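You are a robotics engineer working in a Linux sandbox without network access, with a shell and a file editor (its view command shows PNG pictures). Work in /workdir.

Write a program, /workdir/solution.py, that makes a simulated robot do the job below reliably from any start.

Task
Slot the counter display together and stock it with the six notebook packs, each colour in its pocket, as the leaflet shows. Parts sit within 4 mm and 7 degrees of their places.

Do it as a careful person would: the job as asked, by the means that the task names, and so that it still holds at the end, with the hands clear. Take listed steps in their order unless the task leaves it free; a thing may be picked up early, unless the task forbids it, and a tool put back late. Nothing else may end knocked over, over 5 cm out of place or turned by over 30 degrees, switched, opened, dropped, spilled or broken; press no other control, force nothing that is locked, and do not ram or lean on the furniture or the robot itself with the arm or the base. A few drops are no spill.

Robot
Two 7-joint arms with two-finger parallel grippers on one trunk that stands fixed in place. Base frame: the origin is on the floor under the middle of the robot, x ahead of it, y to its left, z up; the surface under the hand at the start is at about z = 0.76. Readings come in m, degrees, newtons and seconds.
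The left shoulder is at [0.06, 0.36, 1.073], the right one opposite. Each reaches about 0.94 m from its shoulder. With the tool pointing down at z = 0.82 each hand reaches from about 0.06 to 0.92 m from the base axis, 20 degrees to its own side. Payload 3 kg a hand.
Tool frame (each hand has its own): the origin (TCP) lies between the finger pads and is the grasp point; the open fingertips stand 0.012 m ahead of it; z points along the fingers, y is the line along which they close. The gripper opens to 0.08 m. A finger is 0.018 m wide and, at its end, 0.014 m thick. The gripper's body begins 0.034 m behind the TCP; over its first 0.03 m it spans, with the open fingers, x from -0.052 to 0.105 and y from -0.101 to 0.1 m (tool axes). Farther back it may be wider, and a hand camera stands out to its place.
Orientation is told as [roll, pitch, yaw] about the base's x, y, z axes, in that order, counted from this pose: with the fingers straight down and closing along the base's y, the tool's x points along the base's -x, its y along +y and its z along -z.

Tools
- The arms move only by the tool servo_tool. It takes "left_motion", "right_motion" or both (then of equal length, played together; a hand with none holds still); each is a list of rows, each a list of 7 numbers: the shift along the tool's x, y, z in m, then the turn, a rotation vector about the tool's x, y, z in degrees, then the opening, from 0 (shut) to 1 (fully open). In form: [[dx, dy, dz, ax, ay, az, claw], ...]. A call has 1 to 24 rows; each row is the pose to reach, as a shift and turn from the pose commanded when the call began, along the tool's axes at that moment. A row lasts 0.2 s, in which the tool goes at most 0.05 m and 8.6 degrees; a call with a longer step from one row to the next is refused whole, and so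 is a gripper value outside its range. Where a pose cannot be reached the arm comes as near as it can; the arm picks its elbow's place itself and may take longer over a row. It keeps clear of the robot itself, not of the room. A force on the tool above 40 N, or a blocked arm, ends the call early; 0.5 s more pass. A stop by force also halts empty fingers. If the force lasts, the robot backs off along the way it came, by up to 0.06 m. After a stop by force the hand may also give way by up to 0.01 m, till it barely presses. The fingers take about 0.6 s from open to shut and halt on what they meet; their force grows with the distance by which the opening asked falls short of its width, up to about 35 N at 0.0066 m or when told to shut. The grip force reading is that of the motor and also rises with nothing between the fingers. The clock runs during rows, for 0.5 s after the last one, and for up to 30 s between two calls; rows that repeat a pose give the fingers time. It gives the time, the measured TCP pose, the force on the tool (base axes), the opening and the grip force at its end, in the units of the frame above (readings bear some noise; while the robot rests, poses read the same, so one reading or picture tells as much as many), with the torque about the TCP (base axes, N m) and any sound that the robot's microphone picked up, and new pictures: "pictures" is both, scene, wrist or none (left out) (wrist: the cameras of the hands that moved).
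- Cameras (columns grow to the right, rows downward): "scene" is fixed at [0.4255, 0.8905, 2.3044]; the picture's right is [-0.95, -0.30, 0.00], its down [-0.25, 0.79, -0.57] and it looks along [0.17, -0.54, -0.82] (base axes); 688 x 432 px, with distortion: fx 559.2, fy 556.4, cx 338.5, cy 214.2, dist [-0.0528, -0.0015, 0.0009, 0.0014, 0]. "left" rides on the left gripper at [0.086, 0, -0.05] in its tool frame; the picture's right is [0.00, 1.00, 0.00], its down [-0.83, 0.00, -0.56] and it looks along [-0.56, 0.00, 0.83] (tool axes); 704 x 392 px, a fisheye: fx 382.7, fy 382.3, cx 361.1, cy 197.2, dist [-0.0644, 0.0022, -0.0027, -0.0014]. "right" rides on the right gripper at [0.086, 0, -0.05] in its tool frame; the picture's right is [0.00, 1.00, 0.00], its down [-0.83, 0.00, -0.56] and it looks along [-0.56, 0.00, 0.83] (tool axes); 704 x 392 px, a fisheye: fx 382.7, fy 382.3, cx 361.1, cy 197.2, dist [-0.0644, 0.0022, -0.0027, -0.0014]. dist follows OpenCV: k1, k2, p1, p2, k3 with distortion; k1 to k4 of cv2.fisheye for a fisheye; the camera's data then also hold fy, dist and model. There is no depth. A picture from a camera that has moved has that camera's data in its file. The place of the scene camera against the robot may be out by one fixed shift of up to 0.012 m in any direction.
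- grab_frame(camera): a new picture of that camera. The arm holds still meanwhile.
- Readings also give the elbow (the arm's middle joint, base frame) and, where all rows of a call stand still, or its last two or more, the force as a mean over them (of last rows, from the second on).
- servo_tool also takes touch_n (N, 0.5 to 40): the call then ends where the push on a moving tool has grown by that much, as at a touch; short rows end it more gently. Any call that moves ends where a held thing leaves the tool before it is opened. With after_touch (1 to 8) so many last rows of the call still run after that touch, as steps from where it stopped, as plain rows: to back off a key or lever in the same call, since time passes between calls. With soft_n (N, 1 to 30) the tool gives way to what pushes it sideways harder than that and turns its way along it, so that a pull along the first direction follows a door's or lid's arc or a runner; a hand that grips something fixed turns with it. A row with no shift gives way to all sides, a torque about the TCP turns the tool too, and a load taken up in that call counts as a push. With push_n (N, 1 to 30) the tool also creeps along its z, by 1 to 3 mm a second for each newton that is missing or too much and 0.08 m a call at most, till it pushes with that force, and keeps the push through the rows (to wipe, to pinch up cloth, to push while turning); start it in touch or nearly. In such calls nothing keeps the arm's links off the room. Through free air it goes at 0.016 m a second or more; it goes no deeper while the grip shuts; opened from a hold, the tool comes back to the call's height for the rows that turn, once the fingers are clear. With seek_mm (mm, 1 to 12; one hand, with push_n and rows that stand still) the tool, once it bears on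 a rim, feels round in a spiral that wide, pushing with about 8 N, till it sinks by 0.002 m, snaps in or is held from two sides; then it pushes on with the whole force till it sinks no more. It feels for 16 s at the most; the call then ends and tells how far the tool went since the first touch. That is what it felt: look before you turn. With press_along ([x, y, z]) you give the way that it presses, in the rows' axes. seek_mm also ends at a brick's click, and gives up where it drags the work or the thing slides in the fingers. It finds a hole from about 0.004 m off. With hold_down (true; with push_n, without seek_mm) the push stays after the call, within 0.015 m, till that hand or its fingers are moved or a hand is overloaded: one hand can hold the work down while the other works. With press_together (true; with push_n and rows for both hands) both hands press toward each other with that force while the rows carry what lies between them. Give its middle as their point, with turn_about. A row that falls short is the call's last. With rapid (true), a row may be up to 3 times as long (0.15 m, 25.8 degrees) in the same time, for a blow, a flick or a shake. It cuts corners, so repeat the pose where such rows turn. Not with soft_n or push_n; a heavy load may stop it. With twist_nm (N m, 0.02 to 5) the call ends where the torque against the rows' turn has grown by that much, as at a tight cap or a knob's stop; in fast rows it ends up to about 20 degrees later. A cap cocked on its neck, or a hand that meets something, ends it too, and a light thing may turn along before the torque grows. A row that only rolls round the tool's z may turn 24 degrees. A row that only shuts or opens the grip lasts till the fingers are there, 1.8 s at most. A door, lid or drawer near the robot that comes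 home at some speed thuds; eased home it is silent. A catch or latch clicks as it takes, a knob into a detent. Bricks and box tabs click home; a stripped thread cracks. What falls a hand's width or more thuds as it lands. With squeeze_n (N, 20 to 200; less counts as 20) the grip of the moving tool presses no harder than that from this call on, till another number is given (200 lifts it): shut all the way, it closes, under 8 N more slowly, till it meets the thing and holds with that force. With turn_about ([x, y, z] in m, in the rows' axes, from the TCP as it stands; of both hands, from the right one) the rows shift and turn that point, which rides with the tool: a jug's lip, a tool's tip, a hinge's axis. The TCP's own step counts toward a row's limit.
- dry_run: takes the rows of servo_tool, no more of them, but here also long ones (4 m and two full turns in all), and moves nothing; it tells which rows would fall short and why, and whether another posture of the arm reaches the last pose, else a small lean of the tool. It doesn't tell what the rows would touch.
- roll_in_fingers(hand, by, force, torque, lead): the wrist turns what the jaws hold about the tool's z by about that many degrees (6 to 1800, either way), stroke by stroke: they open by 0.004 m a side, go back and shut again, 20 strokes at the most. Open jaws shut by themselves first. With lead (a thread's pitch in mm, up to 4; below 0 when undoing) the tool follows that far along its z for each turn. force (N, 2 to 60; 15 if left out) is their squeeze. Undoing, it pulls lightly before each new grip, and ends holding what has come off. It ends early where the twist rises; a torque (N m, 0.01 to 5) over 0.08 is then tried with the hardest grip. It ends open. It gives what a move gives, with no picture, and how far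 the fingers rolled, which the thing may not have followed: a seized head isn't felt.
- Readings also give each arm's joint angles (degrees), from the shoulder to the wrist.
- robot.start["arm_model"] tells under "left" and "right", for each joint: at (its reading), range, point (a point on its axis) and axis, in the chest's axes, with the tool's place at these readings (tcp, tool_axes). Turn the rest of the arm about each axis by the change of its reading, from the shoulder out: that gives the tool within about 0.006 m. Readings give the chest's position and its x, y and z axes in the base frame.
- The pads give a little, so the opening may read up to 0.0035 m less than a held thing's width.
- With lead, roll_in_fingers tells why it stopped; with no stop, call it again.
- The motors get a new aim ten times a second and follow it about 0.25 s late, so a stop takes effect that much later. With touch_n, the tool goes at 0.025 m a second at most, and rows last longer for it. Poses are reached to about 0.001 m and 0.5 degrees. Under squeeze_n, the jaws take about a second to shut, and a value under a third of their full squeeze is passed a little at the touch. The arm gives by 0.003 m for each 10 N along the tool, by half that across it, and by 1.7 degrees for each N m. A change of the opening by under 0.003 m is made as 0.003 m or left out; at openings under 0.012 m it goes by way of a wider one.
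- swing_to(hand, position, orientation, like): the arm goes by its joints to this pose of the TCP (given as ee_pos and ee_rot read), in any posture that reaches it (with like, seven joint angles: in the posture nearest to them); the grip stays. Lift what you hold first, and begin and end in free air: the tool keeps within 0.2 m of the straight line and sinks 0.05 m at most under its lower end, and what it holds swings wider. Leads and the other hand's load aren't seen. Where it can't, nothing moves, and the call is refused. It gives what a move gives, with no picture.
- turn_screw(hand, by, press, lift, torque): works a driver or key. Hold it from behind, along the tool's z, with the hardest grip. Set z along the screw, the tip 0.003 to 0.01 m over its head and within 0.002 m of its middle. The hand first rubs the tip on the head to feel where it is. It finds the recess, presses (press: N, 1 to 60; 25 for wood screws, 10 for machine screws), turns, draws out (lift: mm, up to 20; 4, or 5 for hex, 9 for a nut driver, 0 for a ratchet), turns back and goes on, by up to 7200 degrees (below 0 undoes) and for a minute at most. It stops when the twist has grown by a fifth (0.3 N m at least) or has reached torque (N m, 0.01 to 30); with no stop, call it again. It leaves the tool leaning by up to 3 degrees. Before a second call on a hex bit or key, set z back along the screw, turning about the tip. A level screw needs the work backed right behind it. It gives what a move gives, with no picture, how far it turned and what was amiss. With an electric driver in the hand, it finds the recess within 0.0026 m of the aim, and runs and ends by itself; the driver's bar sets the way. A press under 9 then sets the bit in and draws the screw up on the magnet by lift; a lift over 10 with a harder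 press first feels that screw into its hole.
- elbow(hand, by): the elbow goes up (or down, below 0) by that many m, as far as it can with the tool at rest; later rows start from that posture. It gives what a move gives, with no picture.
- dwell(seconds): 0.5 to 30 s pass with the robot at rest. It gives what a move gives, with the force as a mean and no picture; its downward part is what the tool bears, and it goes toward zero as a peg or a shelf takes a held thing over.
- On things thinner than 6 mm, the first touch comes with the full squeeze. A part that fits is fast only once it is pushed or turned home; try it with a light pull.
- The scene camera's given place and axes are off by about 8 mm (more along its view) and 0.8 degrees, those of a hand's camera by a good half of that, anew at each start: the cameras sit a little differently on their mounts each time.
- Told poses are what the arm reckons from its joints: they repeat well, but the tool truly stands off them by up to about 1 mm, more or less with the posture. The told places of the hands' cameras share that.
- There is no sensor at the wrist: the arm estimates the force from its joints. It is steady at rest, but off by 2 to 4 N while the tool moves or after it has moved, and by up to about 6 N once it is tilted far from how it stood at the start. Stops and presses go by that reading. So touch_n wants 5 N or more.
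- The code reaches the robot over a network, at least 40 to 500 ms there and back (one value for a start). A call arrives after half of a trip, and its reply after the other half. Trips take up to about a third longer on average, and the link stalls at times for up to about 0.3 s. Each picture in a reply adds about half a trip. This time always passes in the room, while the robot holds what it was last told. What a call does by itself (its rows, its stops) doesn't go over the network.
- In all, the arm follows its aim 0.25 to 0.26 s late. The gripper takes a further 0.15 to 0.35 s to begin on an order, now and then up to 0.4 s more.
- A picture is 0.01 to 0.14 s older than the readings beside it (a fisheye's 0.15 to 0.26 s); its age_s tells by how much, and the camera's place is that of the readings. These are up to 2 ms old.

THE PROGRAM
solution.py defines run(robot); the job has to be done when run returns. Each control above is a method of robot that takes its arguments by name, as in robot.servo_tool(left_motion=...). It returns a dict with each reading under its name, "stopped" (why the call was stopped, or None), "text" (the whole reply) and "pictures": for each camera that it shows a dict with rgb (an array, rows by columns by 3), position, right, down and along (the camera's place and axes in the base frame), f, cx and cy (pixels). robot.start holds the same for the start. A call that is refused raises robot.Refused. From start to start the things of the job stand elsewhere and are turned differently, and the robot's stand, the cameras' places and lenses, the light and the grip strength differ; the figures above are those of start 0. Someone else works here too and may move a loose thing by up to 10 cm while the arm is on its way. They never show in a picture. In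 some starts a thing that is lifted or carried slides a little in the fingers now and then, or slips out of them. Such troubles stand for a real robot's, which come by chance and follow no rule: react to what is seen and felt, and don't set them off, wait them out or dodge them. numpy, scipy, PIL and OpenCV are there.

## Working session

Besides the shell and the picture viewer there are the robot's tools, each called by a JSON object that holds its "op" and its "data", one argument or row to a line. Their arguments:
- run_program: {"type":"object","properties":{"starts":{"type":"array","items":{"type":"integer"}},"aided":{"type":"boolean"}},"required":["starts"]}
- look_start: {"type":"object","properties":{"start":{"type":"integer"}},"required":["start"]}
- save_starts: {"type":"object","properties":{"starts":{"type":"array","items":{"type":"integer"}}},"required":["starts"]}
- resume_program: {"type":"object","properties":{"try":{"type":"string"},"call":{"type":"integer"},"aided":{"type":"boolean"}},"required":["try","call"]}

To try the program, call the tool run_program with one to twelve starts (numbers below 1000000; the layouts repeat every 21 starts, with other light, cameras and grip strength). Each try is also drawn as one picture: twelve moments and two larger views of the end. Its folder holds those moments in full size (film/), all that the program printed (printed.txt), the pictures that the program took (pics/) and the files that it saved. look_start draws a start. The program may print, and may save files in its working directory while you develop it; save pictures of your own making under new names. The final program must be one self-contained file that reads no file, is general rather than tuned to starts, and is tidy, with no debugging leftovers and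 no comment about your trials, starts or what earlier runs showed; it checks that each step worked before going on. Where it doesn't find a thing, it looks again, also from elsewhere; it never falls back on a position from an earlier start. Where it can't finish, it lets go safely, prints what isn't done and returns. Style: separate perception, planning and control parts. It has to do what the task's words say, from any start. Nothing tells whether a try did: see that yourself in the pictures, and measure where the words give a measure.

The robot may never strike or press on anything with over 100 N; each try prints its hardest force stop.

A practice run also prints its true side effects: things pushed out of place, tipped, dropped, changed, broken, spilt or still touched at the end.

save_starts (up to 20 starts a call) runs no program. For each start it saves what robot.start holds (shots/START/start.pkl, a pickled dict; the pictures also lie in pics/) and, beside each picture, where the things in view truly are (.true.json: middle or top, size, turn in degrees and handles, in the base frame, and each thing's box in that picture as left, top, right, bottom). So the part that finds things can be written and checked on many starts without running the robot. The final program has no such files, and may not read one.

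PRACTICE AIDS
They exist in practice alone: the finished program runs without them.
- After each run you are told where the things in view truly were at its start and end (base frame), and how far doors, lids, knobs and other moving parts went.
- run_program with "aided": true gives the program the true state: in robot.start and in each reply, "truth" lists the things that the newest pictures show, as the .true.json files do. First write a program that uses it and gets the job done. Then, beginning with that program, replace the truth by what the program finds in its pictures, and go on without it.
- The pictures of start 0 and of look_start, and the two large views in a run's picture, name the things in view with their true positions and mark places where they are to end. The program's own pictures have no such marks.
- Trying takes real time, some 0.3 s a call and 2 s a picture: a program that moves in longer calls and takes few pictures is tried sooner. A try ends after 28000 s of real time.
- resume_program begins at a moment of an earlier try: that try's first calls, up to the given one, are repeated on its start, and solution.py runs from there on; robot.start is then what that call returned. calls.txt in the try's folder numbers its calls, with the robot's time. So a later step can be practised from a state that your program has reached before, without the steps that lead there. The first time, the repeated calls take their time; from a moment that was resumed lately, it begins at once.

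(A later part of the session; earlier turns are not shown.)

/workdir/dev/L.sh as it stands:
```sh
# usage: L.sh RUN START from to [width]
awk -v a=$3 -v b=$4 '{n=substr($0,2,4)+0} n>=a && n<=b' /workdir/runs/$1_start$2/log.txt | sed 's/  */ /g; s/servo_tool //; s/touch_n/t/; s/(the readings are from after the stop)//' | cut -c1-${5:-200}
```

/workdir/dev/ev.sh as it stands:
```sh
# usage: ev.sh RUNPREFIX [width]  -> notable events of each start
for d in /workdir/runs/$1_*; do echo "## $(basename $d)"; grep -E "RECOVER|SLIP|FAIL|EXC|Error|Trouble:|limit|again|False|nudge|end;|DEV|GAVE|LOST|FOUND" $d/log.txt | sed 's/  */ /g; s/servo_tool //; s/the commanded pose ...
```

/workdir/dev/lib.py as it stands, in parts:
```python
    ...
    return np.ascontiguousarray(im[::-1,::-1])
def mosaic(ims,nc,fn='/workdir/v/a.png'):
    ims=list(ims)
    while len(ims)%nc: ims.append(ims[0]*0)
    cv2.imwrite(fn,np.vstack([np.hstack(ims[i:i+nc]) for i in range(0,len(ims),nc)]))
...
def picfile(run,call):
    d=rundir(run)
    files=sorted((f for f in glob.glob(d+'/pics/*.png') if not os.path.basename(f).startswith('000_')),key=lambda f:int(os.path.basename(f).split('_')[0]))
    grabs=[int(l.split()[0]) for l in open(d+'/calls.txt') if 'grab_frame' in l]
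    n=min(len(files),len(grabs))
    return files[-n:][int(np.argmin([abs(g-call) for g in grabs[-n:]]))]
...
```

{"op": "run_program", "data": {
  "starts": [31,34,36,37,39,40,41,43]
}}

```text
start 31: the program ran to its end; ended at 1751 s after 884 calls; force stops 3, the hardest at 40 N; side effects: none; picture: runs/051_start31/film.png
truly, at the start (base frame, m): display plinth middle [0.78, 0.068, 0.773], turned -76.0 degrees; stepped side panel middle [0.784, 0.403, 0.842], turned -88.0 degrees; stepped side panel middle [0.824, 0.405, 0.842], turned -88.0 degrees; stepped side panel middle [0.864, 0.407, 0.842], turned -88.0 degrees; price board middle [0.625, 0.388, 0.788], turned -88.0 degrees; low cross board middle [0.705, 0.391, 0.803], turned -88.0 degrees; high cross board middle [0.745, 0.393, 0.818], turned -88.0 degrees; tall cross board middle [0.905, 0.4, 0.833], turned -88.0 degrees; low riser middle [0.559, 0.335, 0.775], turned -118.0 degrees; low riser middle [0.517, 0.166, 0.775], turned 153.0 degrees; tall riser middle [0.49, -0.08, 0.79], turned 123.0 degrees; tall riser middle [0.514, -0.234, 0.79], turned -178.0 degrees; blue notebook pack middle [0.72, -0.33, 0.839], turned -105.0 degrees; orange notebook pack middle [0.81, -0.219, 0.839], turned -105.0 degrees; red notebook pack middle [0.694, -0.189, 0.839], turned -105.0 degrees; green notebook pack middle [0.778, -0.345, 0.839], turned -105.0 degrees
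truly, at the end (base frame, m): display plinth middle [0.514, 0.071, 0.773], turned -90.0 degrees; stepped side panel middle [0.503, 0.18, 0.844], turned 0.0 degrees; stepped side panel middle [0.504, 0.07, 0.844], turned 0.0 degrees; stepped side panel middle [0.504, -0.04, 0.844], turned 0.0 degrees; price board middle [0.447, 0.07, 0.808], turned -90.0 degrees; low cross board middle [0.485, 0.07, 0.824], turned -90.0 degrees; high cross board middle [0.523, 0.07, 0.838], turned -90.0 degrees; tall cross board middle [0.561, 0.07, 0.853], turned -90.0 degrees; blue notebook pack middle [0.467, 0.124, 0.859], turned -90.0 degrees; orange notebook pack middle [0.467, 0.015, 0.859], turned -90.0 degrees; red notebook pack middle [0.506, 0.123, 0.889], turned -90.0 degrees; green notebook pack middle [0.505, 0.014, 0.889], turned -90.0 degrees; pink notebook pack middle [0.542, 0.125, 0.919], turned -90.0 degrees; purple notebook pack middle [0.543, 0.015, 0.919], turned -90.0 degrees; forked post middle [0.588, 0.017, 0.895], turned 0.0 degrees; forked post middle [0.588, 0.127, 0.895], turned 0.0 degrees
The display is built and stocked.
[ 881 1739.0]   part header True (-0.56 -0.06 0.16 | -0.02 0.41 0.02) sup 0.84

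start 34: the program ran to its end; ended at 1839 s after 991 calls; force stops 2, the hardest at 40 N; side effects: none; picture: runs/051_start34/film.png
truly, at the start (base frame, m): display plinth middle [0.747, 0.031, 0.773], turned -91.0 degrees; stepped side panel middle [0.753, 0.398, 0.842], turned -87.0 degrees; stepped side panel middle [0.793, 0.4, 0.842], turned -87.0 degrees; stepped side panel middle [0.832, 0.402, 0.842], turned -87.0 degrees; price board middle [0.593, 0.38, 0.788], turned -87.0 degrees; low cross board middle [0.673, 0.385, 0.803], turned -87.0 degrees; high cross board middle [0.713, 0.387, 0.818], turned -87.0 degrees; tall cross board middle [0.873, 0.395, 0.833], turned -87.0 degrees; low riser middle [0.566, 0.045, 0.775], turned 84.0 degrees; low riser middle [0.511, 0.157, 0.775], turned 20.0 degrees; tall riser middle [0.54, -0.163, 0.79], turned -40.0 degrees; tall riser middle [0.474, 0.071, 0.79], turned 14.0 degrees; blue notebook pack middle [0.724, -0.351, 0.839], turned -81.0 degrees; orange notebook pack middle [0.764, -0.214, 0.839], turned -81.0 degrees; red notebook pack middle [0.645, -0.232, 0.839], turned -81.0 degrees; green notebook pack middle [0.783, -0.342, 0.839], turned -81.0 degrees
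truly, at the end (base frame, m): display plinth middle [0.524, 0.04, 0.773], turned -90.0 degrees; stepped side panel middle [0.514, 0.15, 0.844], turned 0.0 degrees; stepped side panel middle [0.514, 0.04, 0.844], turned 0.0 degrees; stepped side panel middle [0.513, -0.07, 0.844], turned 0.0 degrees; price board middle [0.457, 0.04, 0.808], turned -90.0 degrees; low cross board middle [0.495, 0.04, 0.823], turned -90.0 degrees; high cross board middle [0.533, 0.04, 0.838], turned -90.0 degrees; tall cross board middle [0.571, 0.04, 0.854], turned -90.0 degrees; blue notebook pack middle [0.478, 0.095, 0.859], turned -90.0 degrees; orange notebook pack middle [0.477, -0.014, 0.859], turned -90.0 degrees; red notebook pack middle [0.515, 0.094, 0.889], turned -92.0 degrees; green notebook pack middle [0.516, -0.016, 0.889], turned -90.0 degrees; pink notebook pack middle [0.554, 0.094, 0.919], turned -91.0 degrees; purple notebook pack middle [0.553, -0.015, 0.919], turned -91.0 degrees; forked post middle [0.597, -0.015, 0.895], turned 0.0 degrees; forked post middle [0.598, 0.096, 0.895], turned 0.0 degrees
Trying again: the right hand fell short of its goal.
The display is built and stocked.
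[ 987 1826.9]   part header True (-1.39 0.81 -0.67 | 0.64 0.57 -0.06) sup 0.80

start 36: the program ran to its end; ended at 1595 s after 883 calls; force stops 0; side effects: none; picture: runs/051_start36/film.png
truly, at the start (base frame, m): display plinth middle [0.74, -0.065, 0.773], turned -88.0 degrees; stepped side panel middle [0.781, 0.272, 0.842], turned -82.0 degrees; stepped side panel middle [0.821, 0.277, 0.842], turned -82.0 degrees; stepped side panel middle [0.86, 0.283, 0.842], turned -82.0 degrees; price board middle [0.624, 0.24, 0.788], turned -82.0 degrees; low cross board middle [0.703, 0.251, 0.803], turned -82.0 degrees; high cross board middle [0.743, 0.257, 0.818], turned -82.0 degrees; tall cross board middle [0.901, 0.28, 0.833], turned -82.0 degrees; low riser middle [0.574, 0.011, 0.775], turned -99.0 degrees; low riser middle [0.495, -0.219, 0.775], turned 79.0 degrees; tall riser middle [0.583, -0.135, 0.79], turned -100.0 degrees; tall riser middle [0.48, -0.377, 0.79], turned 52.0 degrees; blue notebook pack middle [0.713, -0.489, 0.839], turned -100.0 degrees; orange notebook pack middle [0.793, -0.371, 0.839], turned -100.0 degrees; red notebook pack middle [0.675, -0.351, 0.839], turned -100.0 degrees; green notebook pack middle [0.772, -0.499, 0.839], turned -100.0 degrees
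truly, at the end (base frame, m): display plinth middle [0.537, -0.08, 0.773], turned -90.0 degrees; stepped side panel middle [0.528, 0.03, 0.844], turned 0.0 degrees; stepped side panel middle [0.527, -0.08, 0.844], turned 0.0 degrees; stepped side panel middle [0.526, -0.191, 0.845], turned 0.0 degrees; price board middle [0.469, -0.081, 0.808], turned -90.0 degrees; low cross board middle [0.508, -0.081, 0.823], turned -90.0 degrees; high cross board middle [0.546, -0.081, 0.838], turned -90.0 degrees; tall cross board middle [0.584, -0.082, 0.853], turned -90.0 degrees; blue notebook pack middle [0.49, -0.026, 0.859], turned -91.0 degrees; orange notebook pack middle [0.489, -0.136, 0.859], turned -90.0 degrees; red notebook pack middle [0.529, -0.027, 0.889], turned -91.0 degrees; green notebook pack middle [0.528, -0.137, 0.889], turned -91.0 degrees; pink notebook pack middle [0.565, -0.027, 0.919], turned -88.0 degrees; purple notebook pack middle [0.565, -0.139, 0.919], turned -90.0 degrees; forked post middle [0.612, -0.136, 0.895], turned 180.0 degrees; forked post middle [0.612, -0.025, 0.896], turned 0.0 degrees
Trying again: the pink pack does not sit in its place.
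The display is built and stocked.
[ 879 1583.1]   part header True (0.06 1.28 -0.34 | 0.95 0.33 -0.01) sup 0.88

start 37: the program ran to its end; ended at 2035 s after 996 calls; force stops 4, the hardest at 40 N; side effects: none; picture: runs/051_start37/film.png
truly, at the start (base frame, m): display plinth middle [0.771, -0.14, 0.773], turned -96.0 degrees; stepped side panel middle [0.786, 0.255, 0.842], turned -95.0 degrees; stepped side panel middle [0.826, 0.252, 0.842], turned -95.0 degrees; stepped side panel middle [0.866, 0.248, 0.842], turned -95.0 degrees; price board middle [0.626, 0.259, 0.788], turned -95.0 degrees; low cross board middle [0.706, 0.252, 0.803], turned -95.0 degrees; high cross board middle [0.746, 0.249, 0.818], turned -95.0 degrees; tall cross board middle [0.905, 0.236, 0.833], turned -95.0 degrees; low riser middle [0.597, 0.047, 0.775], turned 102.0 degrees; low riser middle [0.616, -0.122, 0.775], turned -75.0 degrees; tall riser middle [0.485, -0.362, 0.79], turned -157.0 degrees; tall riser middle [0.502, -0.24, 0.79], turned 24.0 degrees; blue notebook pack middle [0.716, -0.51, 0.839], turned -84.0 degrees; orange notebook pack middle [0.761, -0.374, 0.839], turned -84.0 degrees; red notebook pack middle [0.642, -0.387, 0.839], turned -84.0 degrees; green notebook pack middle [0.775, -0.503, 0.839], turned -84.0 degrees
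truly, at the end (base frame, m): display plinth middle [0.52, -0.07, 0.773], turned -91.0 degrees; stepped side panel middle [0.512, 0.04, 0.844], turned -1.0 degrees; stepped side panel middle [0.509, -0.07, 0.844], turned -1.0 degrees; stepped side panel middle [0.507, -0.18, 0.844], turned -1.0 degrees; price board middle [0.453, -0.069, 0.808], turned -91.0 degrees; low cross board middle [0.49, -0.069, 0.823], turned -91.0 degrees; high cross board middle [0.529, -0.07, 0.839], turned -91.0 degrees; tall cross board middle [0.566, -0.07, 0.853], turned -91.0 degrees; blue notebook pack middle [0.474, -0.015, 0.859], turned -92.0 degrees; orange notebook pack middle [0.471, -0.124, 0.859], turned -91.0 degrees; red notebook pack middle [0.511, -0.015, 0.889], turned -91.0 degrees; green notebook pack middle [0.51, -0.128, 0.889], turned -91.0 degrees; pink notebook pack middle [0.551, -0.016, 0.919], turned -91.0 degrees; purple notebook pack middle [0.547, -0.126, 0.919], turned -91.0 degrees; forked post middle [0.595, -0.016, 0.895], turned -1.0 degrees; forked post middle [0.593, -0.126, 0.895], turned 179.0 degrees
Trying again: the left hand has lost what it held.
Trying again: the left hand has lost what it held.
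Trying again: the left hand fell short of its goal.
The display is built and stocked.
[ 994 2024.7]   part header True (-0.60 0.25 0.05 | 0.24 0.34 -0.03) sup 0.88

start 39: the program ran to its end; ended at 1720 s after 896 calls; force stops 0; side effects: none; picture: runs/051_start39/film.png
truly, at the start (base frame, m): display plinth middle [0.807, 0.066, 0.773], turned -91.0 degrees; stepped side panel middle [0.754, 0.406, 0.842], turned -101.0 degrees; stepped side panel middle [0.793, 0.399, 0.842], turned -101.0 degrees; stepped side panel middle [0.832, 0.392, 0.842], turned -101.0 degrees; price board middle [0.595, 0.427, 0.788], turned -101.0 degrees; low cross board middle [0.673, 0.412, 0.803], turned -101.0 degrees; high cross board middle [0.713, 0.405, 0.818], turned -101.0 degrees; tall cross board middle [0.87, 0.376, 0.833], turned -101.0 degrees; low riser middle [0.567, 0.136, 0.775], turned 128.0 degrees; low riser middle [0.576, 0.0, 0.775], turned -86.0 degrees; tall riser middle [0.588, -0.258, 0.79], turned 76.0 degrees; tall riser middle [0.449, -0.358, 0.79], turned -162.0 degrees; blue notebook pack middle [0.738, -0.354, 0.839], turned -87.0 degrees; orange notebook pack middle [0.792, -0.221, 0.839], turned -87.0 degrees; red notebook pack middle [0.672, -0.227, 0.839], turned -87.0 degrees; green notebook pack middle [0.798, -0.351, 0.839], turned -87.0 degrees
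truly, at the end (base frame, m): display plinth middle [0.53, 0.023, 0.773], turned -93.0 degrees; stepped side panel middle [0.526, 0.133, 0.844], turned -3.0 degrees; stepped side panel middle [0.52, 0.023, 0.844], turned -3.0 degrees; stepped side panel middle [0.514, -0.087, 0.844], turned -3.0 degrees; price board middle [0.464, 0.027, 0.808], turned -93.0 degrees; low cross board middle [0.502, 0.024, 0.823], turned -93.0 degrees; high cross board middle [0.54, 0.022, 0.838], turned -93.0 degrees; tall cross board middle [0.577, 0.02, 0.854], turned -93.0 degrees; blue notebook pack middle [0.487, 0.079, 0.859], turned -94.0 degrees; orange notebook pack middle [0.481, -0.031, 0.859], turned -93.0 degrees; red notebook pack middle [0.525, 0.076, 0.889], turned -93.0 degrees; green notebook pack middle [0.52, -0.033, 0.889], turned -93.0 degrees; pink notebook pack middle [0.562, 0.074, 0.919], turned -93.0 degrees; purple notebook pack middle [0.556, -0.035, 0.919], turned -93.0 degrees; forked post middle [0.607, 0.074, 0.896], turned -3.0 degrees; forked post middle [0.601, -0.036, 0.895], turned -4.0 degrees
The display is built and stocked.
[ 893 1707.8]   part header True (0.10 -0.06 -0.44 | 0.11 0.40 -0.28) sup 0.86

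start 40: the program ran to its end; ended at 1698 s after 823 calls; force stops 0; side effects: none; picture: runs/051_start40/film.png
truly, at the start (base frame, m): display plinth middle [0.777, -0.108, 0.773], turned -89.0 degrees; stepped side panel middle [0.787, 0.226, 0.842], turned -96.0 degrees; stepped side panel middle [0.827, 0.222, 0.842], turned -96.0 degrees; stepped side panel middle [0.867, 0.217, 0.842], turned -96.0 degrees; price board middle [0.627, 0.235, 0.788], turned -96.0 degrees; low cross board middle [0.707, 0.226, 0.803], turned -96.0 degrees; high cross board middle [0.746, 0.222, 0.818], turned -96.0 degrees; tall cross board middle [0.905, 0.204, 0.833], turned -96.0 degrees; low riser middle [0.517, 0.047, 0.775], turned -36.0 degrees; low riser middle [0.533, -0.071, 0.775], turned 161.0 degrees; tall riser middle [0.556, -0.382, 0.79], turned 112.0 degrees; tall riser middle [0.537, -0.215, 0.79], turned -67.0 degrees; blue notebook pack middle [0.753, -0.517, 0.839], turned -84.0 degrees; orange notebook pack middle [0.798, -0.381, 0.839], turned -84.0 degrees; red notebook pack middle [0.678, -0.395, 0.839], turned -84.0 degrees; green notebook pack middle [0.812, -0.51, 0.839], turned -84.0 degrees
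truly, at the end (base frame, m): display plinth middle [0.543, -0.105, 0.773], turned -95.0 degrees; stepped side panel middle [0.542, 0.006, 0.844], turned -4.0 degrees; stepped side panel middle [0.533, -0.104, 0.844], turned -4.0 degrees; stepped side panel middle [0.525, -0.214, 0.844], turned -4.0 degrees; price board middle [0.477, -0.1, 0.808], turned -95.0 degrees; low cross board middle [0.515, -0.103, 0.823], turned -95.0 degrees; high cross board middle [0.553, -0.106, 0.838], turned -95.0 degrees; tall cross board middle [0.591, -0.109, 0.854], turned -94.0 degrees; tall riser middle [0.577, -0.05, 0.816], turned -95.0 degrees; blue notebook pack middle [0.501, -0.047, 0.859], turned -95.0 degrees; orange notebook pack middle [0.491, -0.156, 0.859], turned -95.0 degrees; red notebook pack middle [0.538, -0.05, 0.889], turned -95.0 degrees; green notebook pack middle [0.529, -0.161, 0.889], turned -95.0 degrees; pink notebook pack middle [0.577, -0.054, 0.919], turned -95.0 degrees; purple notebook pack middle [0.567, -0.163, 0.919], turned -94.0 degrees; forked post middle [0.614, -0.166, 0.895], turned 176.0 degrees
The display is built and stocked.
[ 820 1685.1]   part header True (-0.40 0.25 -0.20 | 0.16 0.42 0.21) sup 0.87

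start 41: the program ran to its end; ended at 1888 s after 978 calls; force stops 4, the hardest at 40 N; side effects: none; picture: runs/051_start41/film.png
truly, at the start (base frame, m): display plinth middle [0.777, -0.004, 0.773], turned 173.0 degrees; stepped side panel middle [0.783, 0.286, 0.842], turned -90.0 degrees; stepped side panel middle [0.823, 0.286, 0.842], turned -90.0 degrees; stepped side panel middle [0.863, 0.286, 0.842], turned -90.0 degrees; price board middle [0.623, 0.278, 0.788], turned -90.0 degrees; low cross board middle [0.703, 0.278, 0.803], turned -90.0 degrees; high cross board middle [0.743, 0.277, 0.818], turned -90.0 degrees; tall cross board middle [0.903, 0.277, 0.833], turned -90.0 degrees; low riser middle [0.517, 0.204, 0.775], turned -56.0 degrees; low riser middle [0.49, 0.08, 0.775], turned -141.0 degrees; tall riser middle [0.437, -0.258, 0.79], turned -110.0 degrees; tall riser middle [0.588, -0.192, 0.79], turned 101.0 degrees; blue notebook pack middle [0.723, -0.451, 0.839], turned -86.0 degrees; orange notebook pack middle [0.775, -0.318, 0.839], turned -86.0 degrees; red notebook pack middle [0.655, -0.325, 0.839], turned -86.0 degrees; green notebook pack middle [0.783, -0.447, 0.839], turned -86.0 degrees
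truly, at the end (base frame, m): display plinth middle [0.515, -0.04, 0.773], turned -92.0 degrees; stepped side panel middle [0.508, 0.07, 0.844], turned -2.0 degrees; stepped side panel middle [0.505, -0.04, 0.844], turned -2.0 degrees; stepped side panel middle [0.502, -0.15, 0.845], turned -2.0 degrees; price board middle [0.449, -0.039, 0.808], turned -92.0 degrees; low cross board middle [0.487, -0.039, 0.823], turned -92.0 degrees; high cross board middle [0.524, -0.04, 0.838], turned -92.0 degrees; tall cross board middle [0.563, -0.042, 0.854], turned -92.0 degrees; blue notebook pack middle [0.471, 0.015, 0.859], turned -92.0 degrees; orange notebook pack middle [0.467, -0.097, 0.859], turned -91.0 degrees; red notebook pack middle [0.508, 0.014, 0.889], turned -91.0 degrees; green notebook pack middle [0.505, -0.098, 0.889], turned -92.0 degrees; pink notebook pack middle [0.545, 0.012, 0.919], turned -91.0 degrees; purple notebook pack middle [0.543, -0.098, 0.919], turned -92.0 degrees; forked post middle [0.588, -0.097, 0.896], turned -2.0 degrees; forked post middle [0.591, 0.013, 0.895], turned -1.0 degrees
The display is built and stocked.
[ 974 1875.4]   part header True (-0.68 -0.11 -0.51 | 0.06 0.15 0.10) sup 0.85

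start 43: the program ran to its end; ended at 1657 s after 842 calls; force stops 0; side effects: none; picture: runs/051_start43/film.png
truly, at the start (base frame, m): display plinth middle [0.77, -0.082, 0.773], turned -88.0 degrees; stepped side panel middle [0.786, 0.25, 0.842], turned -98.0 degrees; stepped side panel middle [0.826, 0.244, 0.842], turned -98.0 degrees; stepped side panel middle [0.865, 0.239, 0.842], turned -98.0 degrees; price board middle [0.626, 0.263, 0.788], turned -98.0 degrees; low cross board middle [0.706, 0.252, 0.803], turned -98.0 degrees; high cross board middle [0.745, 0.246, 0.818], turned -98.0 degrees; tall cross board middle [0.904, 0.225, 0.833], turned -98.0 degrees; low riser middle [0.594, -0.13, 0.775], turned -117.0 degrees; low riser middle [0.563, 0.074, 0.775], turned -83.0 degrees; tall riser middle [0.479, -0.336, 0.79], turned -79.0 degrees; tall riser middle [0.566, -0.509, 0.79], turned 5.0 degrees; blue notebook pack middle [0.745, -0.436, 0.839], turned -84.0 degrees; orange notebook pack middle [0.791, -0.3, 0.839], turned -84.0 degrees; red notebook pack middle [0.671, -0.313, 0.839], turned -84.0 degrees; green notebook pack middle [0.805, -0.429, 0.839], turned -84.0 degrees
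truly, at the end (base frame, m): display plinth middle [0.524, -0.058, 0.773], turned -87.0 degrees; stepped side panel middle [0.509, 0.051, 0.844], turned 3.0 degrees; stepped side panel middle [0.514, -0.059, 0.844], turned 3.0 degrees; stepped side panel middle [0.519, -0.169, 0.844], turned 3.0 degrees; price board middle [0.457, -0.062, 0.808], turned -88.0 degrees; low cross board middle [0.495, -0.059, 0.823], turned -87.0 degrees; high cross board middle [0.534, -0.058, 0.839], turned -87.0 degrees; tall cross board middle [0.571, -0.055, 0.853], turned -87.0 degrees; blue notebook pack middle [0.476, -0.006, 0.859], turned -88.0 degrees; orange notebook pack middle [0.481, -0.116, 0.859], turned -88.0 degrees; red notebook pack middle [0.512, -0.004, 0.889], turned -88.0 degrees; green notebook pack middle [0.517, -0.114, 0.889], turned -87.0 degrees; pink notebook pack middle [0.549, -0.002, 0.919], turned -87.0 degrees; purple notebook pack middle [0.556, -0.114, 0.919], turned -87.0 degrees; forked post middle [0.601, -0.11, 0.896], turned -177.0 degrees; forked post middle [0.596, 0.001, 0.895], turned 3.0 degrees
The display is built and stocked.
[ 839 1644.5]   part header True (-1.92 0.92 -0.46 | 0.72 0.57 -0.06) sup 0.91
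```

```bash
cd /workdir; bash dev/ev.sh 051 190 | cut -c1-200; ls runs/051_start31/film | tail -5; grep -h "passed its limit" runs/051_*/log.txt | sed 's/  */ /g' | cut -c1-200
```

```text
## 051_start31
[ 82 213.6] . {} STOP row 4 (left hand): the force on the tool passed its limit at l [0.4655 0.2165 0.7862] F[0.2, 4.6, 0.3] w0.0099 r [ 0.4778 -0.071 0.7859] F[0.5, 0.3, -0.9] w0.0
[ 96 252.5] . {} STOP row 6 (left hand): the force on the tool passed its limit at l [0.4697 0.2184 0.7854] F[0.1, 1.2, 0.4] w0.0038 r [ 0.4815 -0.0691 0.7855] F[-0.1, -0.7, 0.7] w0.0
[ 110 288.1] . {} STOP row 5 (left hand): the force on the tool passed its limit at l [0.4693 0.2208 0.7863] F[0.3, 1.0, 0.0] w0.0099 r [ 0.4844 -0.0665 0.7856] F[0.1, -1.6, -0.3] w0.0
[ 795 1564.4] Trouble: the right hand fell short of its goal
[ 795 1564.4] TRAVEL FAIL right (583.8 127.1 995.8 | 0.00 23.30 -179.50) -> (560.9 126.9 1049.1 | 0.00 23.30 -179.50) at (576.7 126.2 1011.6 | 0.10 23.30 -179.40) q [43.6, 26.0, 1.9, 98.7, -
[ 884 1751.0] end; cpu 128
## 051_start34
[ 137 325.0] . {} STOP row 6 (right hand): the force on the tool passed its limit a l [0.4749 0.1868 0.7861] F[-0.2, 1.1, 0.3] w0.0 r [ 0.4845 -0.1016 0.7853] F[-0.2, -1.6, -0.7] w0.0
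[ 165 397.7] . {} STOP row 3 (right hand): the force on the tool passed its limit a l [0.5096 0.1882 0.7862] F[0.7, -0.3, -0.3] w0.0 r [ 0.5101 -0.1043 0.7865] F[1.8, -3.5, -2.0] w0.0001
[ 797 1499.0] Trouble: the right hand fell short of its goal
[ 797 1499.0] TRAVEL FAIL right (703.6 -222.7 923.8 | -0.09 0.01 98.37) -> (550.9 94.6 1090.0 | 0.00 0.00 89.71) at (567.7 61.1 1089.9 | 0.10 -0.10 90.50) q [133.6, -78.4, -91.7, 96.1, -78.8
[ 797 1499.0] RECOVER
[ 883 1647.3] Trouble: the right hand fell short of its goal
[ 883 1647.3] TRAVEL FAIL right (593.1 95.0 996.0 | 0.40 28.90 179.60) -> (565.1 95.6 1046.8 | 0.40 28.90 179.60) at (575.6 95.1 1027.3 | 0.50 28.90 179.60) q [52.8, 22.9, -11.0, 105.7, -28.
[ 991 1839.4] end; cpu 127
## 051_start36
[ 462 871.4] close_on low riser right (0.0 0.0 29.0 | 0.00 0.00 -180.00) tool (488.5 -515.1 789.0 | 0.00 -0.00 179.87) False w 0.041
[ 719 1294.2] part pink pack False (0.00 0.00 0.00 | 0.00 0.00 0.00) sup 0.35
[ 719 1294.2] SLIP/LOST pink pack (564.0 -25.5 846.0 | 0.00 0.00 -90.50)
[ 720 1294.2] Trouble: the pink pack does not sit in its place
[ 720 1294.2] RECOVER
[ 734 1319.0] FOUND pink pack 4 (566.5 -26.9 845.5 | 0.53 -0.19 -88.55) rel (-53.7 28.8 85.5 | 0.53 -0.19 2.08) sup 0.77
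[ 883 1595.2] end; cpu 129
## 051_start37
[ 79 198.9] . {'touch_n': 6} STOP row 11 (right hand): the force on the tool passed its limit r [ 0.7576 -0.0746 0.7986] F[-0.1, -0.9, 2.5] w0.0
[ 131 331.9] . {} STOP row 6 (left hand): the force on the tool passed its limit at l [0.4885 0.0756 0.7846] F[0.2, 2.1, -0.6] w0.0 r [ 0.4771 -0.2126 0.7858] F[0.2, 0.2, 2.5] w0.0
[ 146 370.2] . {} STOP row 4 (left hand): the force on the tool passed its limit at l [0.4871 0.0788 0.7859] F[-0.2, 6.7, -0.5] w0.0 r [ 0.4777 -0.2104 0.7858] F[1.0, -0.2, 2.6] w0.0
[ 160 409.7] . {} STOP row 8 (right hand): the force on the tool passed its limit a l [0.5051 0.0771 0.7842] F[-0.8, 1.0, -0.3] w0.0 r [ 0.4986 -0.2112 0.7845] F[2.1, -2.9, 1.9] w0.0099
[ 299 708.1] Trouble: the left hand has lost what it held
[ 299 708.1] RECOVER
[ 299 708.1] SLIP/LOST low riser (439.9 288.8 794.7 | 0.00 0.00 89.90)
[ 318 744.3] FOUND low riser 4 (443.5 284.7 760.0 | -0.00 0.00 83.52) rel (-352.4 -84.7 -0.0 | 0.00 0.00 174.76) sup 0.85
[ 539 1142.8] Trouble: the left hand has lost what it held
[ 539 1142.8] RECOVER
[ 539 1142.8] SLIP/LOST low riser (424.4 144.5 937.3 | 0.10 0.00 -10.20)
[ 556 1173.2] FOUND low riser 4 (416.6 193.5 760.0 | -0.00 -0.00 -10.32) rel (-261.7 -109.3 0.0 | 0.00 0.00 80.98) sup 0.91
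[ 895 1827.1] Trouble: the right hand fell short of its goal
[ 895 1827.1] TRAVEL FAIL right (587.8 -16.2 995.3 | 0.10 -17.80 -1.10) -> (570.1 -16.0 1050.5 | 0.10 -17.80 -1.10) at (577.2 -15.8 1026.8 | 0.10 -17.80 -1.10) q [145.4, -51.6, -95.8, 112.8,
[ 957 1954.1] Trouble: the left hand fell short of its goal
[ 957 1954.1] TRAVEL FAIL left (667.7 258.1 847.6 | 0.02 0.08 -95.28) -> (595.0 -69.6 1115.5 | -0.00 -0.00 -91.32) at (602.1 -36.5 1117.1 | 0.30 -0.10 -91.30) q [142.3, -44.4, -128.8, 109.8,
[ 957 1954.1] RECOVER
[ 996 2035.0] end; cpu 140
## 051_start39
[ 60 174.3] nudge tall riser (587.9 -259.1 760.0 | -0.00 0.00 75.98)
[ 785 1514.0] Trouble: the right hand fell short of its goal
[ 785 1514.0] TRAVEL FAIL right (601.7 74.8 995.8 | 0.30 23.70 176.60) -> (578.4 76.5 1048.9 | 0.30 23.70 176.60) at (595.3 74.9 1010.3 | 0.30 23.70 176.60) q [21.0, 24.4, 22.7, 103.1, -39.0
[ 792 1527.7] confirm post stand False (0.00 0.00 0.00 | 0.00 0.00 0.00) sup 0.10
[ 795 1531.9] find_again post stand True (3.82 -3.05 -0.00 | -0.00 0.00 0.02)
[ 875 1683.3] Trouble: the right hand fell short of its goal
[ 875 1683.3] TRAVEL FAIL right (380.0 -570.0 1060.0 | 0.00 0.00 0.00) -> (467.1 -119.9 1280.3 | 0.00 0.00 45.00) at (464.7 -130.2 1280.1 | 0.10 0.00 44.00) q [13.3, -38.9, -42.7, 147.4, -27
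[ 896 1719.5] end; cpu 174
## 051_start40
[ 823 1697.7] end; cpu 118
## 051_start41
[ 121 305.2] . {} STOP row 4 (right hand): the force on the tool passed its limit a l [0.5134 0.0961 0.7865] F[0.1, -1.0, 0.8] w0.0 r [ 0.4452 -0.1838 0.7865] F[-1.3, -3.7, 5.0] w0.0004
[ 149 375.2] . {} STOP row 4 (left hand): the force on the tool passed its limit at l [0.4794 0.1048 0.7867] F[0.9, 3.4, 0.9] w0.0 r [ 0.4701 -0.1832 0.7859] F[0.8, 0.0, 2.6] w0.0
[ 164 410.0] . {} STOP row 4 (left hand): the force on the tool passed its limit at l [0.4787 0.1052 0.7866] F[-0.9, 6.3, 2.4] w0.0 r [ 0.469 -0.1833 0.7861] F[-1.2, 0.0, 2.1] w0.0
[ 178 443.7] . {} STOP row 4 (right hand): the force on the tool passed its limit a l [0.4773 0.1032 0.786 ] F[-1.3, 0.4, 0.4] w0.0 r [ 0.4684 -0.185 0.7864] F[-1.5, -5.0, 2.0] w0.0096
[ 873 1708.2] Trouble: the right hand fell short of its goal
[ 873 1708.2] TRAVEL FAIL right (585.6 12.9 995.9 | -0.20 23.60 178.50) -> (562.4 13.3 1049.0 | -0.20 23.60 178.50) at (572.2 12.8 1027.1 | -0.20 23.60 178.60) q [148.8, -67.6, -88.1, 112.0,
[ 978 1887.5] end; cpu 136
## 051_start43
[ 762 1487.9] Trouble: the right hand fell short of its goal
[ 762 1487.9] TRAVEL FAIL right (590.8 1.1 995.2 | 0.10 22.90 -177.60) -> (568.2 0.3 1048.6 | 0.10 22.90 -177.60) at (573.9 0.3 1033.9 | 0.10 22.90 -177.60) q [17.5, 14.4, 18.5, 117.8, -31.9
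[ 842 1657.3] end; cpu 122
07_882s.png
08_1088s.png
09_1273s.png
10_1566s.png
11_1751s.png
[ 82 213.6] . servo_tool {} STOP row 4 (left hand): the force on the tool passed its limit at l [0.4655 0.2165 0.7862] F[0.2, 4.6, 0.3] w0.0099 r [ 0.4778 -0.071 0.7859] F[0.5, 0.3, -0.9] w0.0
[ 96 252.5] . servo_tool {} STOP row 6 (left hand): the force on the tool passed its limit at l [0.4697 0.2184 0.7854] F[0.1, 1.2, 0.4] w0.0038 r [ 0.4815 -0.0691 0.7855] F[-0.1, -0.7, 0.7] w0.0
[ 110 288.1] . servo_tool {} STOP row 5 (left hand): the force on the tool passed its limit at l [0.4693 0.2208 0.7863] F[0.3, 1.0, 0.0] w0.0099 r [ 0.4844 -0.0665 0.7856] F[0.1, -1.6, -0.3] w0.0
[ 137 325.0] . servo_tool {} STOP row 6 (right hand): the force on the tool passed its limit a l [0.4749 0.1868 0.7861] F[-0.2, 1.1, 0.3] w0.0 r [ 0.4845 -0.1016 0.7853] F[-0.2, -1.6, -0.7] w0.0
[ 165 397.7] . servo_tool {} STOP row 3 (right hand): the force on the tool passed its limit a l [0.5096 0.1882 0.7862] F[0.7, -0.3, -0.3] w0.0 r [ 0.5101 -0.1043 0.7865] F[1.8, -3.5, -2.0] w0.0001
[ 79 198.9] . servo_tool {'touch_n': 6} STOP row 11 (right hand): the force on the tool passed its limit r [ 0.7576 -0.0746 0.7986] F[-0.1, -0.9, 2.5] w0.0
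[ 131 331.9] . servo_tool {} STOP row 6 (left hand): the force on the tool passed its limit at l [0.4885 0.0756 0.7846] F[0.2, 2.1, -0.6] w0.0 r [ 0.4771 -0.2126 0.7858] F[0.2, 0.2, 2.5] w0.0
[ 146 370.2] . servo_tool {} STOP row 4 (left hand): the force on the tool passed its limit at l [0.4871 0.0788 0.7859] F[-0.2, 6.7, -0.5] w0.0 r [ 0.4777 -0.2104 0.7858] F[1.0, -0.2, 2.6] w0.0
[ 160 409.7] . servo_tool {} STOP row 8 (right hand): the force on the tool passed its limit a l [0.5051 0.0771 0.7842] F[-0.8, 1.0, -0.3] w0.0 r [ 0.4986 -0.2112 0.7845] F[2.1, -2.9, 1.9] w0.0099
[ 121 305.2] . servo_tool {} STOP row 4 (right hand): the force on the tool passed its limit a l [0.5134 0.0961 0.7865] F[0.1, -1.0, 0.8] w0.0 r [ 0.4452 -0.1838 0.7865] F[-1.3, -3.7, 5.0] w0.0004
[ 149 375.2] . servo_tool {} STOP row 4 (left hand): the force on the tool passed its limit at l [0.4794 0.1048 0.7867] F[0.9, 3.4, 0.9] w0.0 r [ 0.4701 -0.1832 0.7859] F[0.8, 0.0, 2.6] w0.0
[ 164 410.0] . servo_tool {} STOP row 4 (left hand): the force on the tool passed its limit at l [0.4787 0.1052 0.7866] F[-0.9, 6.3, 2.4] w0.0 r [ 0.469 -0.1833 0.7861] F[-1.2, 0.0, 2.1] w0.0
[ 178 443.7] . servo_tool {} STOP row 4 (right hand): the force on the tool passed its limit a l [0.4773 0.1032 0.786 ] F[-1.3, 0.4, 0.4] w0.0 r [ 0.4684 -0.185 0.7864] F[-1.5, -5.0, 2.0] w0.0096
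```

```bash
cd /workdir; cat > dev/ends.py <<'EOF'
"""ends.py RUNPREFIX -> v/a.png: the watcher's last picture of each start"""
import sys, glob, os, cv2, numpy as np
ims = []
for d in sorted(glob.glob(f'/workdir/runs/{sys.argv[1]}_*')):
    fs = sorted((f for f in glob.glob(d + '/pics/*.png') if 'scene' not in f), key=lambda f: int(os.path.basename(f).split('_')[0]))
    im = np.ascontiguousarray(cv2.imread(fs[-1])[::-1, ::-1]); im = cv2.resize(im, (528, 294))
    cv2.putText(im, d.split('/')[-1], (5, 20), 0, 0.6, (0, 255, 255), 2); ims.append(im)
while len(ims) % 3: ims.append(ims[0] * 0)
cv2.imwrite('/workdir/v/a.png', np.vstack([np.hstack(ims[i:i + 3]) for i in range(0, len(ims), 3)]))
EOF
python dev/ends.py 051
```

```text
(no output)
```

View /workdir/v/a.png

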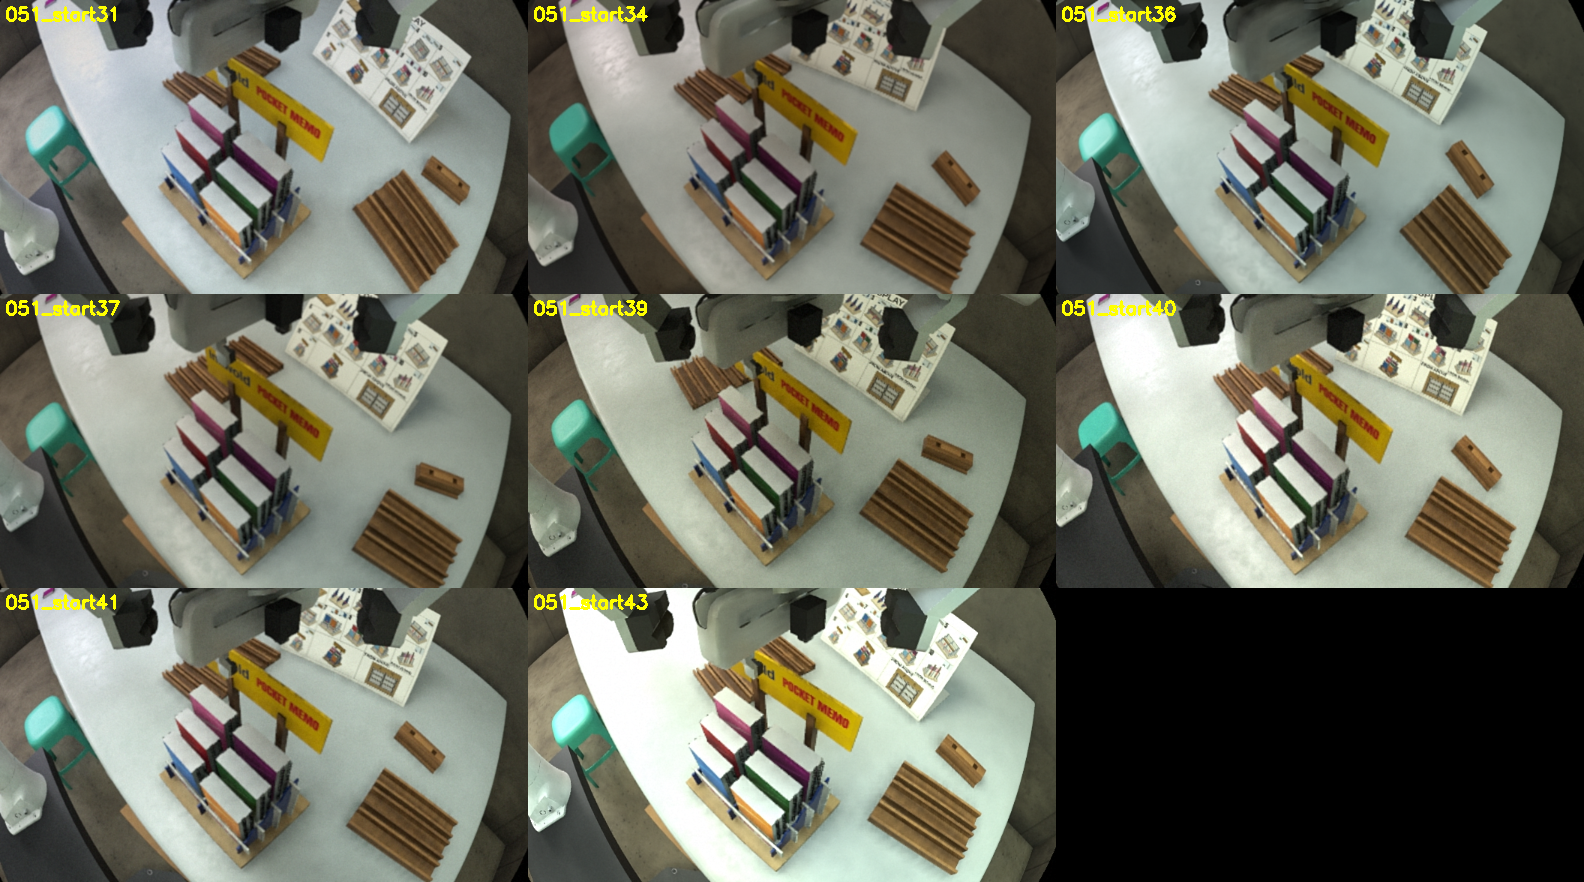

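```bash
cd /workdir; grep -h "TRAVEL FAIL" runs/051_*/log.txt | sed 's/  */ /g' | cut -c1-480; bash dev/L.sh 051 41 108 185 170 | grep -E "turn|expected|=====|drag|two hands (1[1-9]|2|[3-9] )"
```

```text
[ 795 1564.4] TRAVEL FAIL right (583.8 127.1 995.8 | 0.00 23.30 -179.50) -> (560.9 126.9 1049.1 | 0.00 23.30 -179.50) at (576.7 126.2 1011.6 | 0.10 23.30 -179.40) q [43.6, 26.0, 1.9, 98.7, -26.3, 41.3, -117.5] -> [43.7, 24.0, 2.4, 99.5, -26.0, 42.7, -117.7] wrist 0.579 tw -71 bend 46 roll 23 other (623.2 287.8 967.7 | 0.00 -12.00 -100.00) elbows [0.2011, 0.3382, 1.367] [0.2052, -0.217, 1.328] WHY time_s: 1564.4 left_ee_pos: [0.6232, 0.2878, 0.9677] left_ee_rot: [0.0, -12.0, -
[ 797 1499.0] TRAVEL FAIL right (703.6 -222.7 923.8 | -0.09 0.01 98.37) -> (550.9 94.6 1090.0 | 0.00 0.00 89.71) at (567.7 61.1 1089.9 | 0.10 -0.10 90.50) q [133.6, -78.4, -91.7, 96.1, -78.8, 87.2, -48.9] -> [163.6, -56.9, -91.2, 85.9, -56.8, 91.2, -21.0] wrist 0.623 tw -2 bend 72 roll 0 other (380.7 569.3 1058.6 | 0.10 0.00 -0.20) elbows [-0.0981, 0.5479, 1.288] [0.3381, -0.3561, 1.2441] WHY time_s: 1499.0 left_ee_pos: [0.3807, 0.5693, 1.0586] left_ee_rot: [0.1, 0.0, -0.2] l
[ 883 1647.3] TRAVEL FAIL right (593.1 95.0 996.0 | 0.40 28.90 179.60) -> (565.1 95.6 1046.8 | 0.40 28.90 179.60) at (575.6 95.1 1027.3 | 0.50 28.90 179.60) q [52.8, 22.9, -11.0, 105.7, -28.9, 34.0, -114.5] -> [53.6, 18.5, -10.2, 107.3, -29.0, 37.3, -114.4] wrist 0.553 tw -63 bend 41 roll 32 other (632.8 256.1 966.9 | 0.10 -12.20 -99.90) elbows [0.2052, 0.2799, 1.355] [0.177, -0.2261, 1.3469] WHY time_s: 1647.3 left_ee_pos: [0.6328, 0.2561, 0.9669] left_ee_rot: [0.1, -12.2, -
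[ 895 1827.1] TRAVEL FAIL right (587.8 -16.2 995.3 | 0.10 -17.80 -1.10) -> (570.1 -16.0 1050.5 | 0.10 -17.80 -1.10) at (577.2 -15.8 1026.8 | 0.10 -17.80 -1.10) q [145.4, -51.6, -95.8, 112.8, -73.6, 66.9, 78.1] -> [143.2, -49.5, -91.8, 113.3, -70.4, 68.9, 77.2] wrist 0.506 tw 95 bend 42 roll 16 other (628.9 146.3 967.5 | 0.20 -11.90 -99.90) elbows [0.21, 0.28, 1.3518] [0.303, -0.439, 1.276] WHY time_s: 1827.1 left_ee_pos: [0.6289, 0.1463, 0.9675] left_ee_rot: [0.2, -11.9, -99.
[ 957 1954.1] TRAVEL FAIL left (667.7 258.1 847.6 | 0.02 0.08 -95.28) -> (595.0 -69.6 1115.5 | -0.00 -0.00 -91.32) at (602.1 -36.5 1117.1 | 0.30 -0.10 -91.30) q [142.3, -44.4, -128.8, 109.8, -46.6, 48.9, -56.8] -> [163.7, -55.0, -92.6, 79.7, -55.3, 93.6, -27.5] wrist 0.648 tw -8 bend 77 roll 0 other (380.2 -570.0 1059.5 | -0.10 -0.20 0.20) elbows [0.334, 0.3539, 1.251] [-0.0847, -0.633, 1.178] WHY time_s: 1954.1 left_ee_pos: [0.6021, -0.0365, 1.1171] left_ee_rot: [0.3, -0.1, 
[ 785 1514.0] TRAVEL FAIL right (601.7 74.8 995.8 | 0.30 23.70 176.60) -> (578.4 76.5 1048.9 | 0.30 23.70 176.60) at (595.3 74.9 1010.3 | 0.30 23.70 176.60) q [21.0, 24.4, 22.7, 103.1, -39.0, 43.2, -109.7] -> [20.7, 22.5, 23.4, 103.8, -37.7, 44.3, -110.3] wrist 0.560 tw -70 bend 45 roll 25 other (642.0 234.6 966.7 | -0.10 -12.20 -100.10) elbows [0.2161, 0.3058, 1.3551] [0.227, -0.2619, 1.336] WHY time_s: 1514.0 left_ee_pos: [0.642, 0.2346, 0.9667] left_ee_rot: [-0.1, -12.2, -
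[ 875 1683.3] TRAVEL FAIL right (380.0 -570.0 1060.0 | 0.00 0.00 0.00) -> (467.1 -119.9 1280.3 | 0.00 0.00 45.00) at (464.7 -130.2 1280.1 | 0.10 0.00 44.00) q [13.3, -38.9, -42.7, 147.4, -27.7, 66.0, -10.3] -> [38.2, -15.7, -7.1, 104.8, -1.9, 90.8, -12.7] wrist 0.565 tw 31 bend 91 roll 0 other (605.2 18.8 1113.9 | 0.10 -0.20 -93.30) elbows [0.161, 0.2039, 1.3412] [0.0611, -0.372, 1.3988] WHY time_s: 1683.3 left_ee_pos: [0.6052, 0.0188, 1.1139] left_ee_rot: [0.1, -0.2, -93.3] 
[ 873 1708.2] TRAVEL FAIL right (585.6 12.9 995.9 | -0.20 23.60 178.50) -> (562.4 13.3 1049.0 | -0.20 23.60 178.50) at (572.2 12.8 1027.1 | -0.20 23.60 178.60) q [148.8, -67.6, -88.1, 112.0, -92.1, 80.3, -95.2] -> [147.8, -65.4, -84.7, 112.9, -88.8, 82.2, -95.2] wrist 0.505 tw -73 bend 39 roll 24 other (625.0 174.3 967.2 | 0.00 -12.10 -100.00) elbows [0.208, 0.299, 1.3581] [0.344, -0.4421, 1.212] WHY time_s: 1708.2 left_ee_pos: [0.625, 0.1743, 0.9672] left_ee_rot: [0.0, -12.1
[ 762 1487.9] TRAVEL FAIL right (590.8 1.1 995.2 | 0.10 22.90 -177.60) -> (568.2 0.3 1048.6 | 0.10 22.90 -177.60) at (573.9 0.3 1033.9 | 0.10 22.90 -177.60) q [17.5, 14.4, 18.5, 117.8, -31.9, 32.7, -123.0] -> [16.8, 8.8, 20.4, 119.4, -27.3, 36.1, -126.0] wrist 0.499 tw -81 bend 37 roll 21 other (628.7 161.3 967.8 | 0.20 -12.00 -99.90) elbows [0.2129, 0.3031, 1.356] [0.1709, -0.2959, 1.3732] WHY time_s: 1487.9 left_ee_pos: [0.6287, 0.1613, 0.9678] left_ee_rot: [0.2, -12.0, -99
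[ 108 268.1] two hands 3 Q [75.3, 10.4, -41.6, 146.9, 15.7, 26.0, 95.8] [-0.9, 10.1, 17.9, 144.2, -7.2, 26.3, -112.9] F [ 0.2 0.2 -0.1] [0.5 0. 0.9] miss 0.3 0.3
[ 112 279.2] turned True (479.3 -43.6 760.0 | -0.00 -0.00 -103.76)
[ 112 279.2] turn from (479.3 -43.6 760.0 | -0.00 -0.00 -103.76)
[ 121 305.2] two hands 12 Q [56.3, 29.5, -23.1, 130.0, 27.3, 25.1, -93.1] [52.9, 19.3, -22.5, 149.0, 28.7, 15.0, -72.4] F [ 0.1 -1. 0.8] [-1.3 -3.7 5. ] miss 42.8 31.8
[ 121 305.2] expected (475.0 -40.0 760.0 | -0.00 -0.00 -90.00)
[ 122 306.4] two hands 3 Q [60.8, 19.4, -29.4, 132.2, 17.9, 32.1, -86.4] [62.1, 5.5, -36.1, 151.9, 7.6, 24.0, -57.0] F [-0.8 -1.2 0.8] [2.5 0. 0. ] miss 1.0 0.8
[ 126 316.0] turned True (478.6 -44.4 760.0 | -0.00 -0.00 -103.74)
[ 126 316.0] turn from (478.6 -44.4 760.0 | -0.00 -0.00 -103.74)
[ 135 341.5] two hands 12 Q [59.5, 25.4, -24.3, 138.3, 29.6, 20.8, -81.0] [46.2, 21.1, -19.8, 145.0, 25.8, 16.6, -87.1] F [ 0.4 -1.9 0.6] [ 0.1 -0.8 0.9] miss 0.8 0.4
[ 135 341.5] expected (475.0 -40.0 760.0 | -0.00 -0.00 -90.00)
[ 136 342.9] two hands 3 Q [68.1, 14.4, -35.4, 140.7, 17.4, 28.5, -72.1] [53.5, 8.3, -30.3, 147.7, 9.9, 25.5, -75.4] F [-1.8 -0.7 0.9] [ 0.6 -0.2 2.1] miss 0.5 0.8
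[ 140 352.4] turned True (474.8 -40.7 760.0 | -0.00 -0.00 -91.97)
[ 140 352.4] turn from (474.8 -40.7 760.0 | -0.00 -0.00 -91.97)
[ 149 375.2] two hands 13 Q [56.4, 25.5, -21.3, 136.7, 24.9, 21.3, -78.4] [53.9, 22.1, -24.9, 144.6, 31.0, 17.7, -87.3] F [0.9 3.4 0.9] [0.8 0. 2.6] miss 51.6 61.1
[ 149 375.2] expected (530.0 -40.0 760.0 | -0.00 -0.00 -90.00)
[ 150 376.5] two hands 3 Q [61.7, 14.6, -28.6, 138.8, 13.9, 29.2, -70.4] [62.8, 9.2, -37.5, 147.5, 12.7, 25.7, -73.9] F [-0.3 -0.9 1.5] [1.4 1. 1.9] miss 1.6 1.0
[ 155 386.9] turned True (473.4 -40.5 760.0 | -0.00 -0.00 -91.90)
[ 155 386.9] turn from (473.4 -40.5 760.0 | -0.00 -0.00 -91.90)
[ 164 410.0] two hands 13 Q [54.6, 25.2, -19.7, 137.0, 23.4, 20.7, -77.3] [54.3, 22.1, -25.1, 144.8, 31.5, 17.3, -87.7] F [-0.9 6.3 2.4] [-1.2 0. 2.1] miss 52.2 62.1
[ 164 410.0] expected (530.0 -40.0 760.0 | -0.00 -0.00 -90.00)
[ 165 411.2] two hands 3 Q [59.6, 14.2, -26.6, 139.1, 12.8, 28.7, -69.4] [63.6, 9.0, -38.2, 148.0, 12.6, 25.3, -73.8] F [-0.1 0.5 1.4] [ 0.4 1.6 -1.1] miss 1.5 1.3
[ 169 420.7] turned True (473.0 -40.3 760.0 | -0.00 -0.00 -91.75)
[ 169 420.7] turn from (473.0 -40.3 760.0 | -0.00 -0.00 -91.75)
[ 178 443.7] two hands 13 Q [53.3, 25.0, -18.4, 137.2, 22.5, 20.4, -76.4] [55.1, 22.1, -25.9, 144.9, 32.4, 17.8, -88.6] F [-1.3 0.4 0.4] [-1.5 -5. 2. ] miss 54.0 62.4
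[ 178 443.7] expected (530.0 -40.0 760.0 | -0.00 -0.00 -90.00)
[ 179 445.1] two hands 3 Q [58.0, 13.9, -25.0, 139.3, 12.4, 28.5, -69.0] [64.5, 9.1, -39.0, 147.9, 13.3, 25.7, -74.6] F [-1.9 1. 1.2] [-0.7 0.2 0.7] miss 0.3 0.8
[ 183 454.7] turned True (473.3 -40.9 760.0 | -0.00 -0.00 -92.05)
[ 183 454.7] turn from (473.3 -40.9 760.0 | -0.00 -0.00 -92.05)
```

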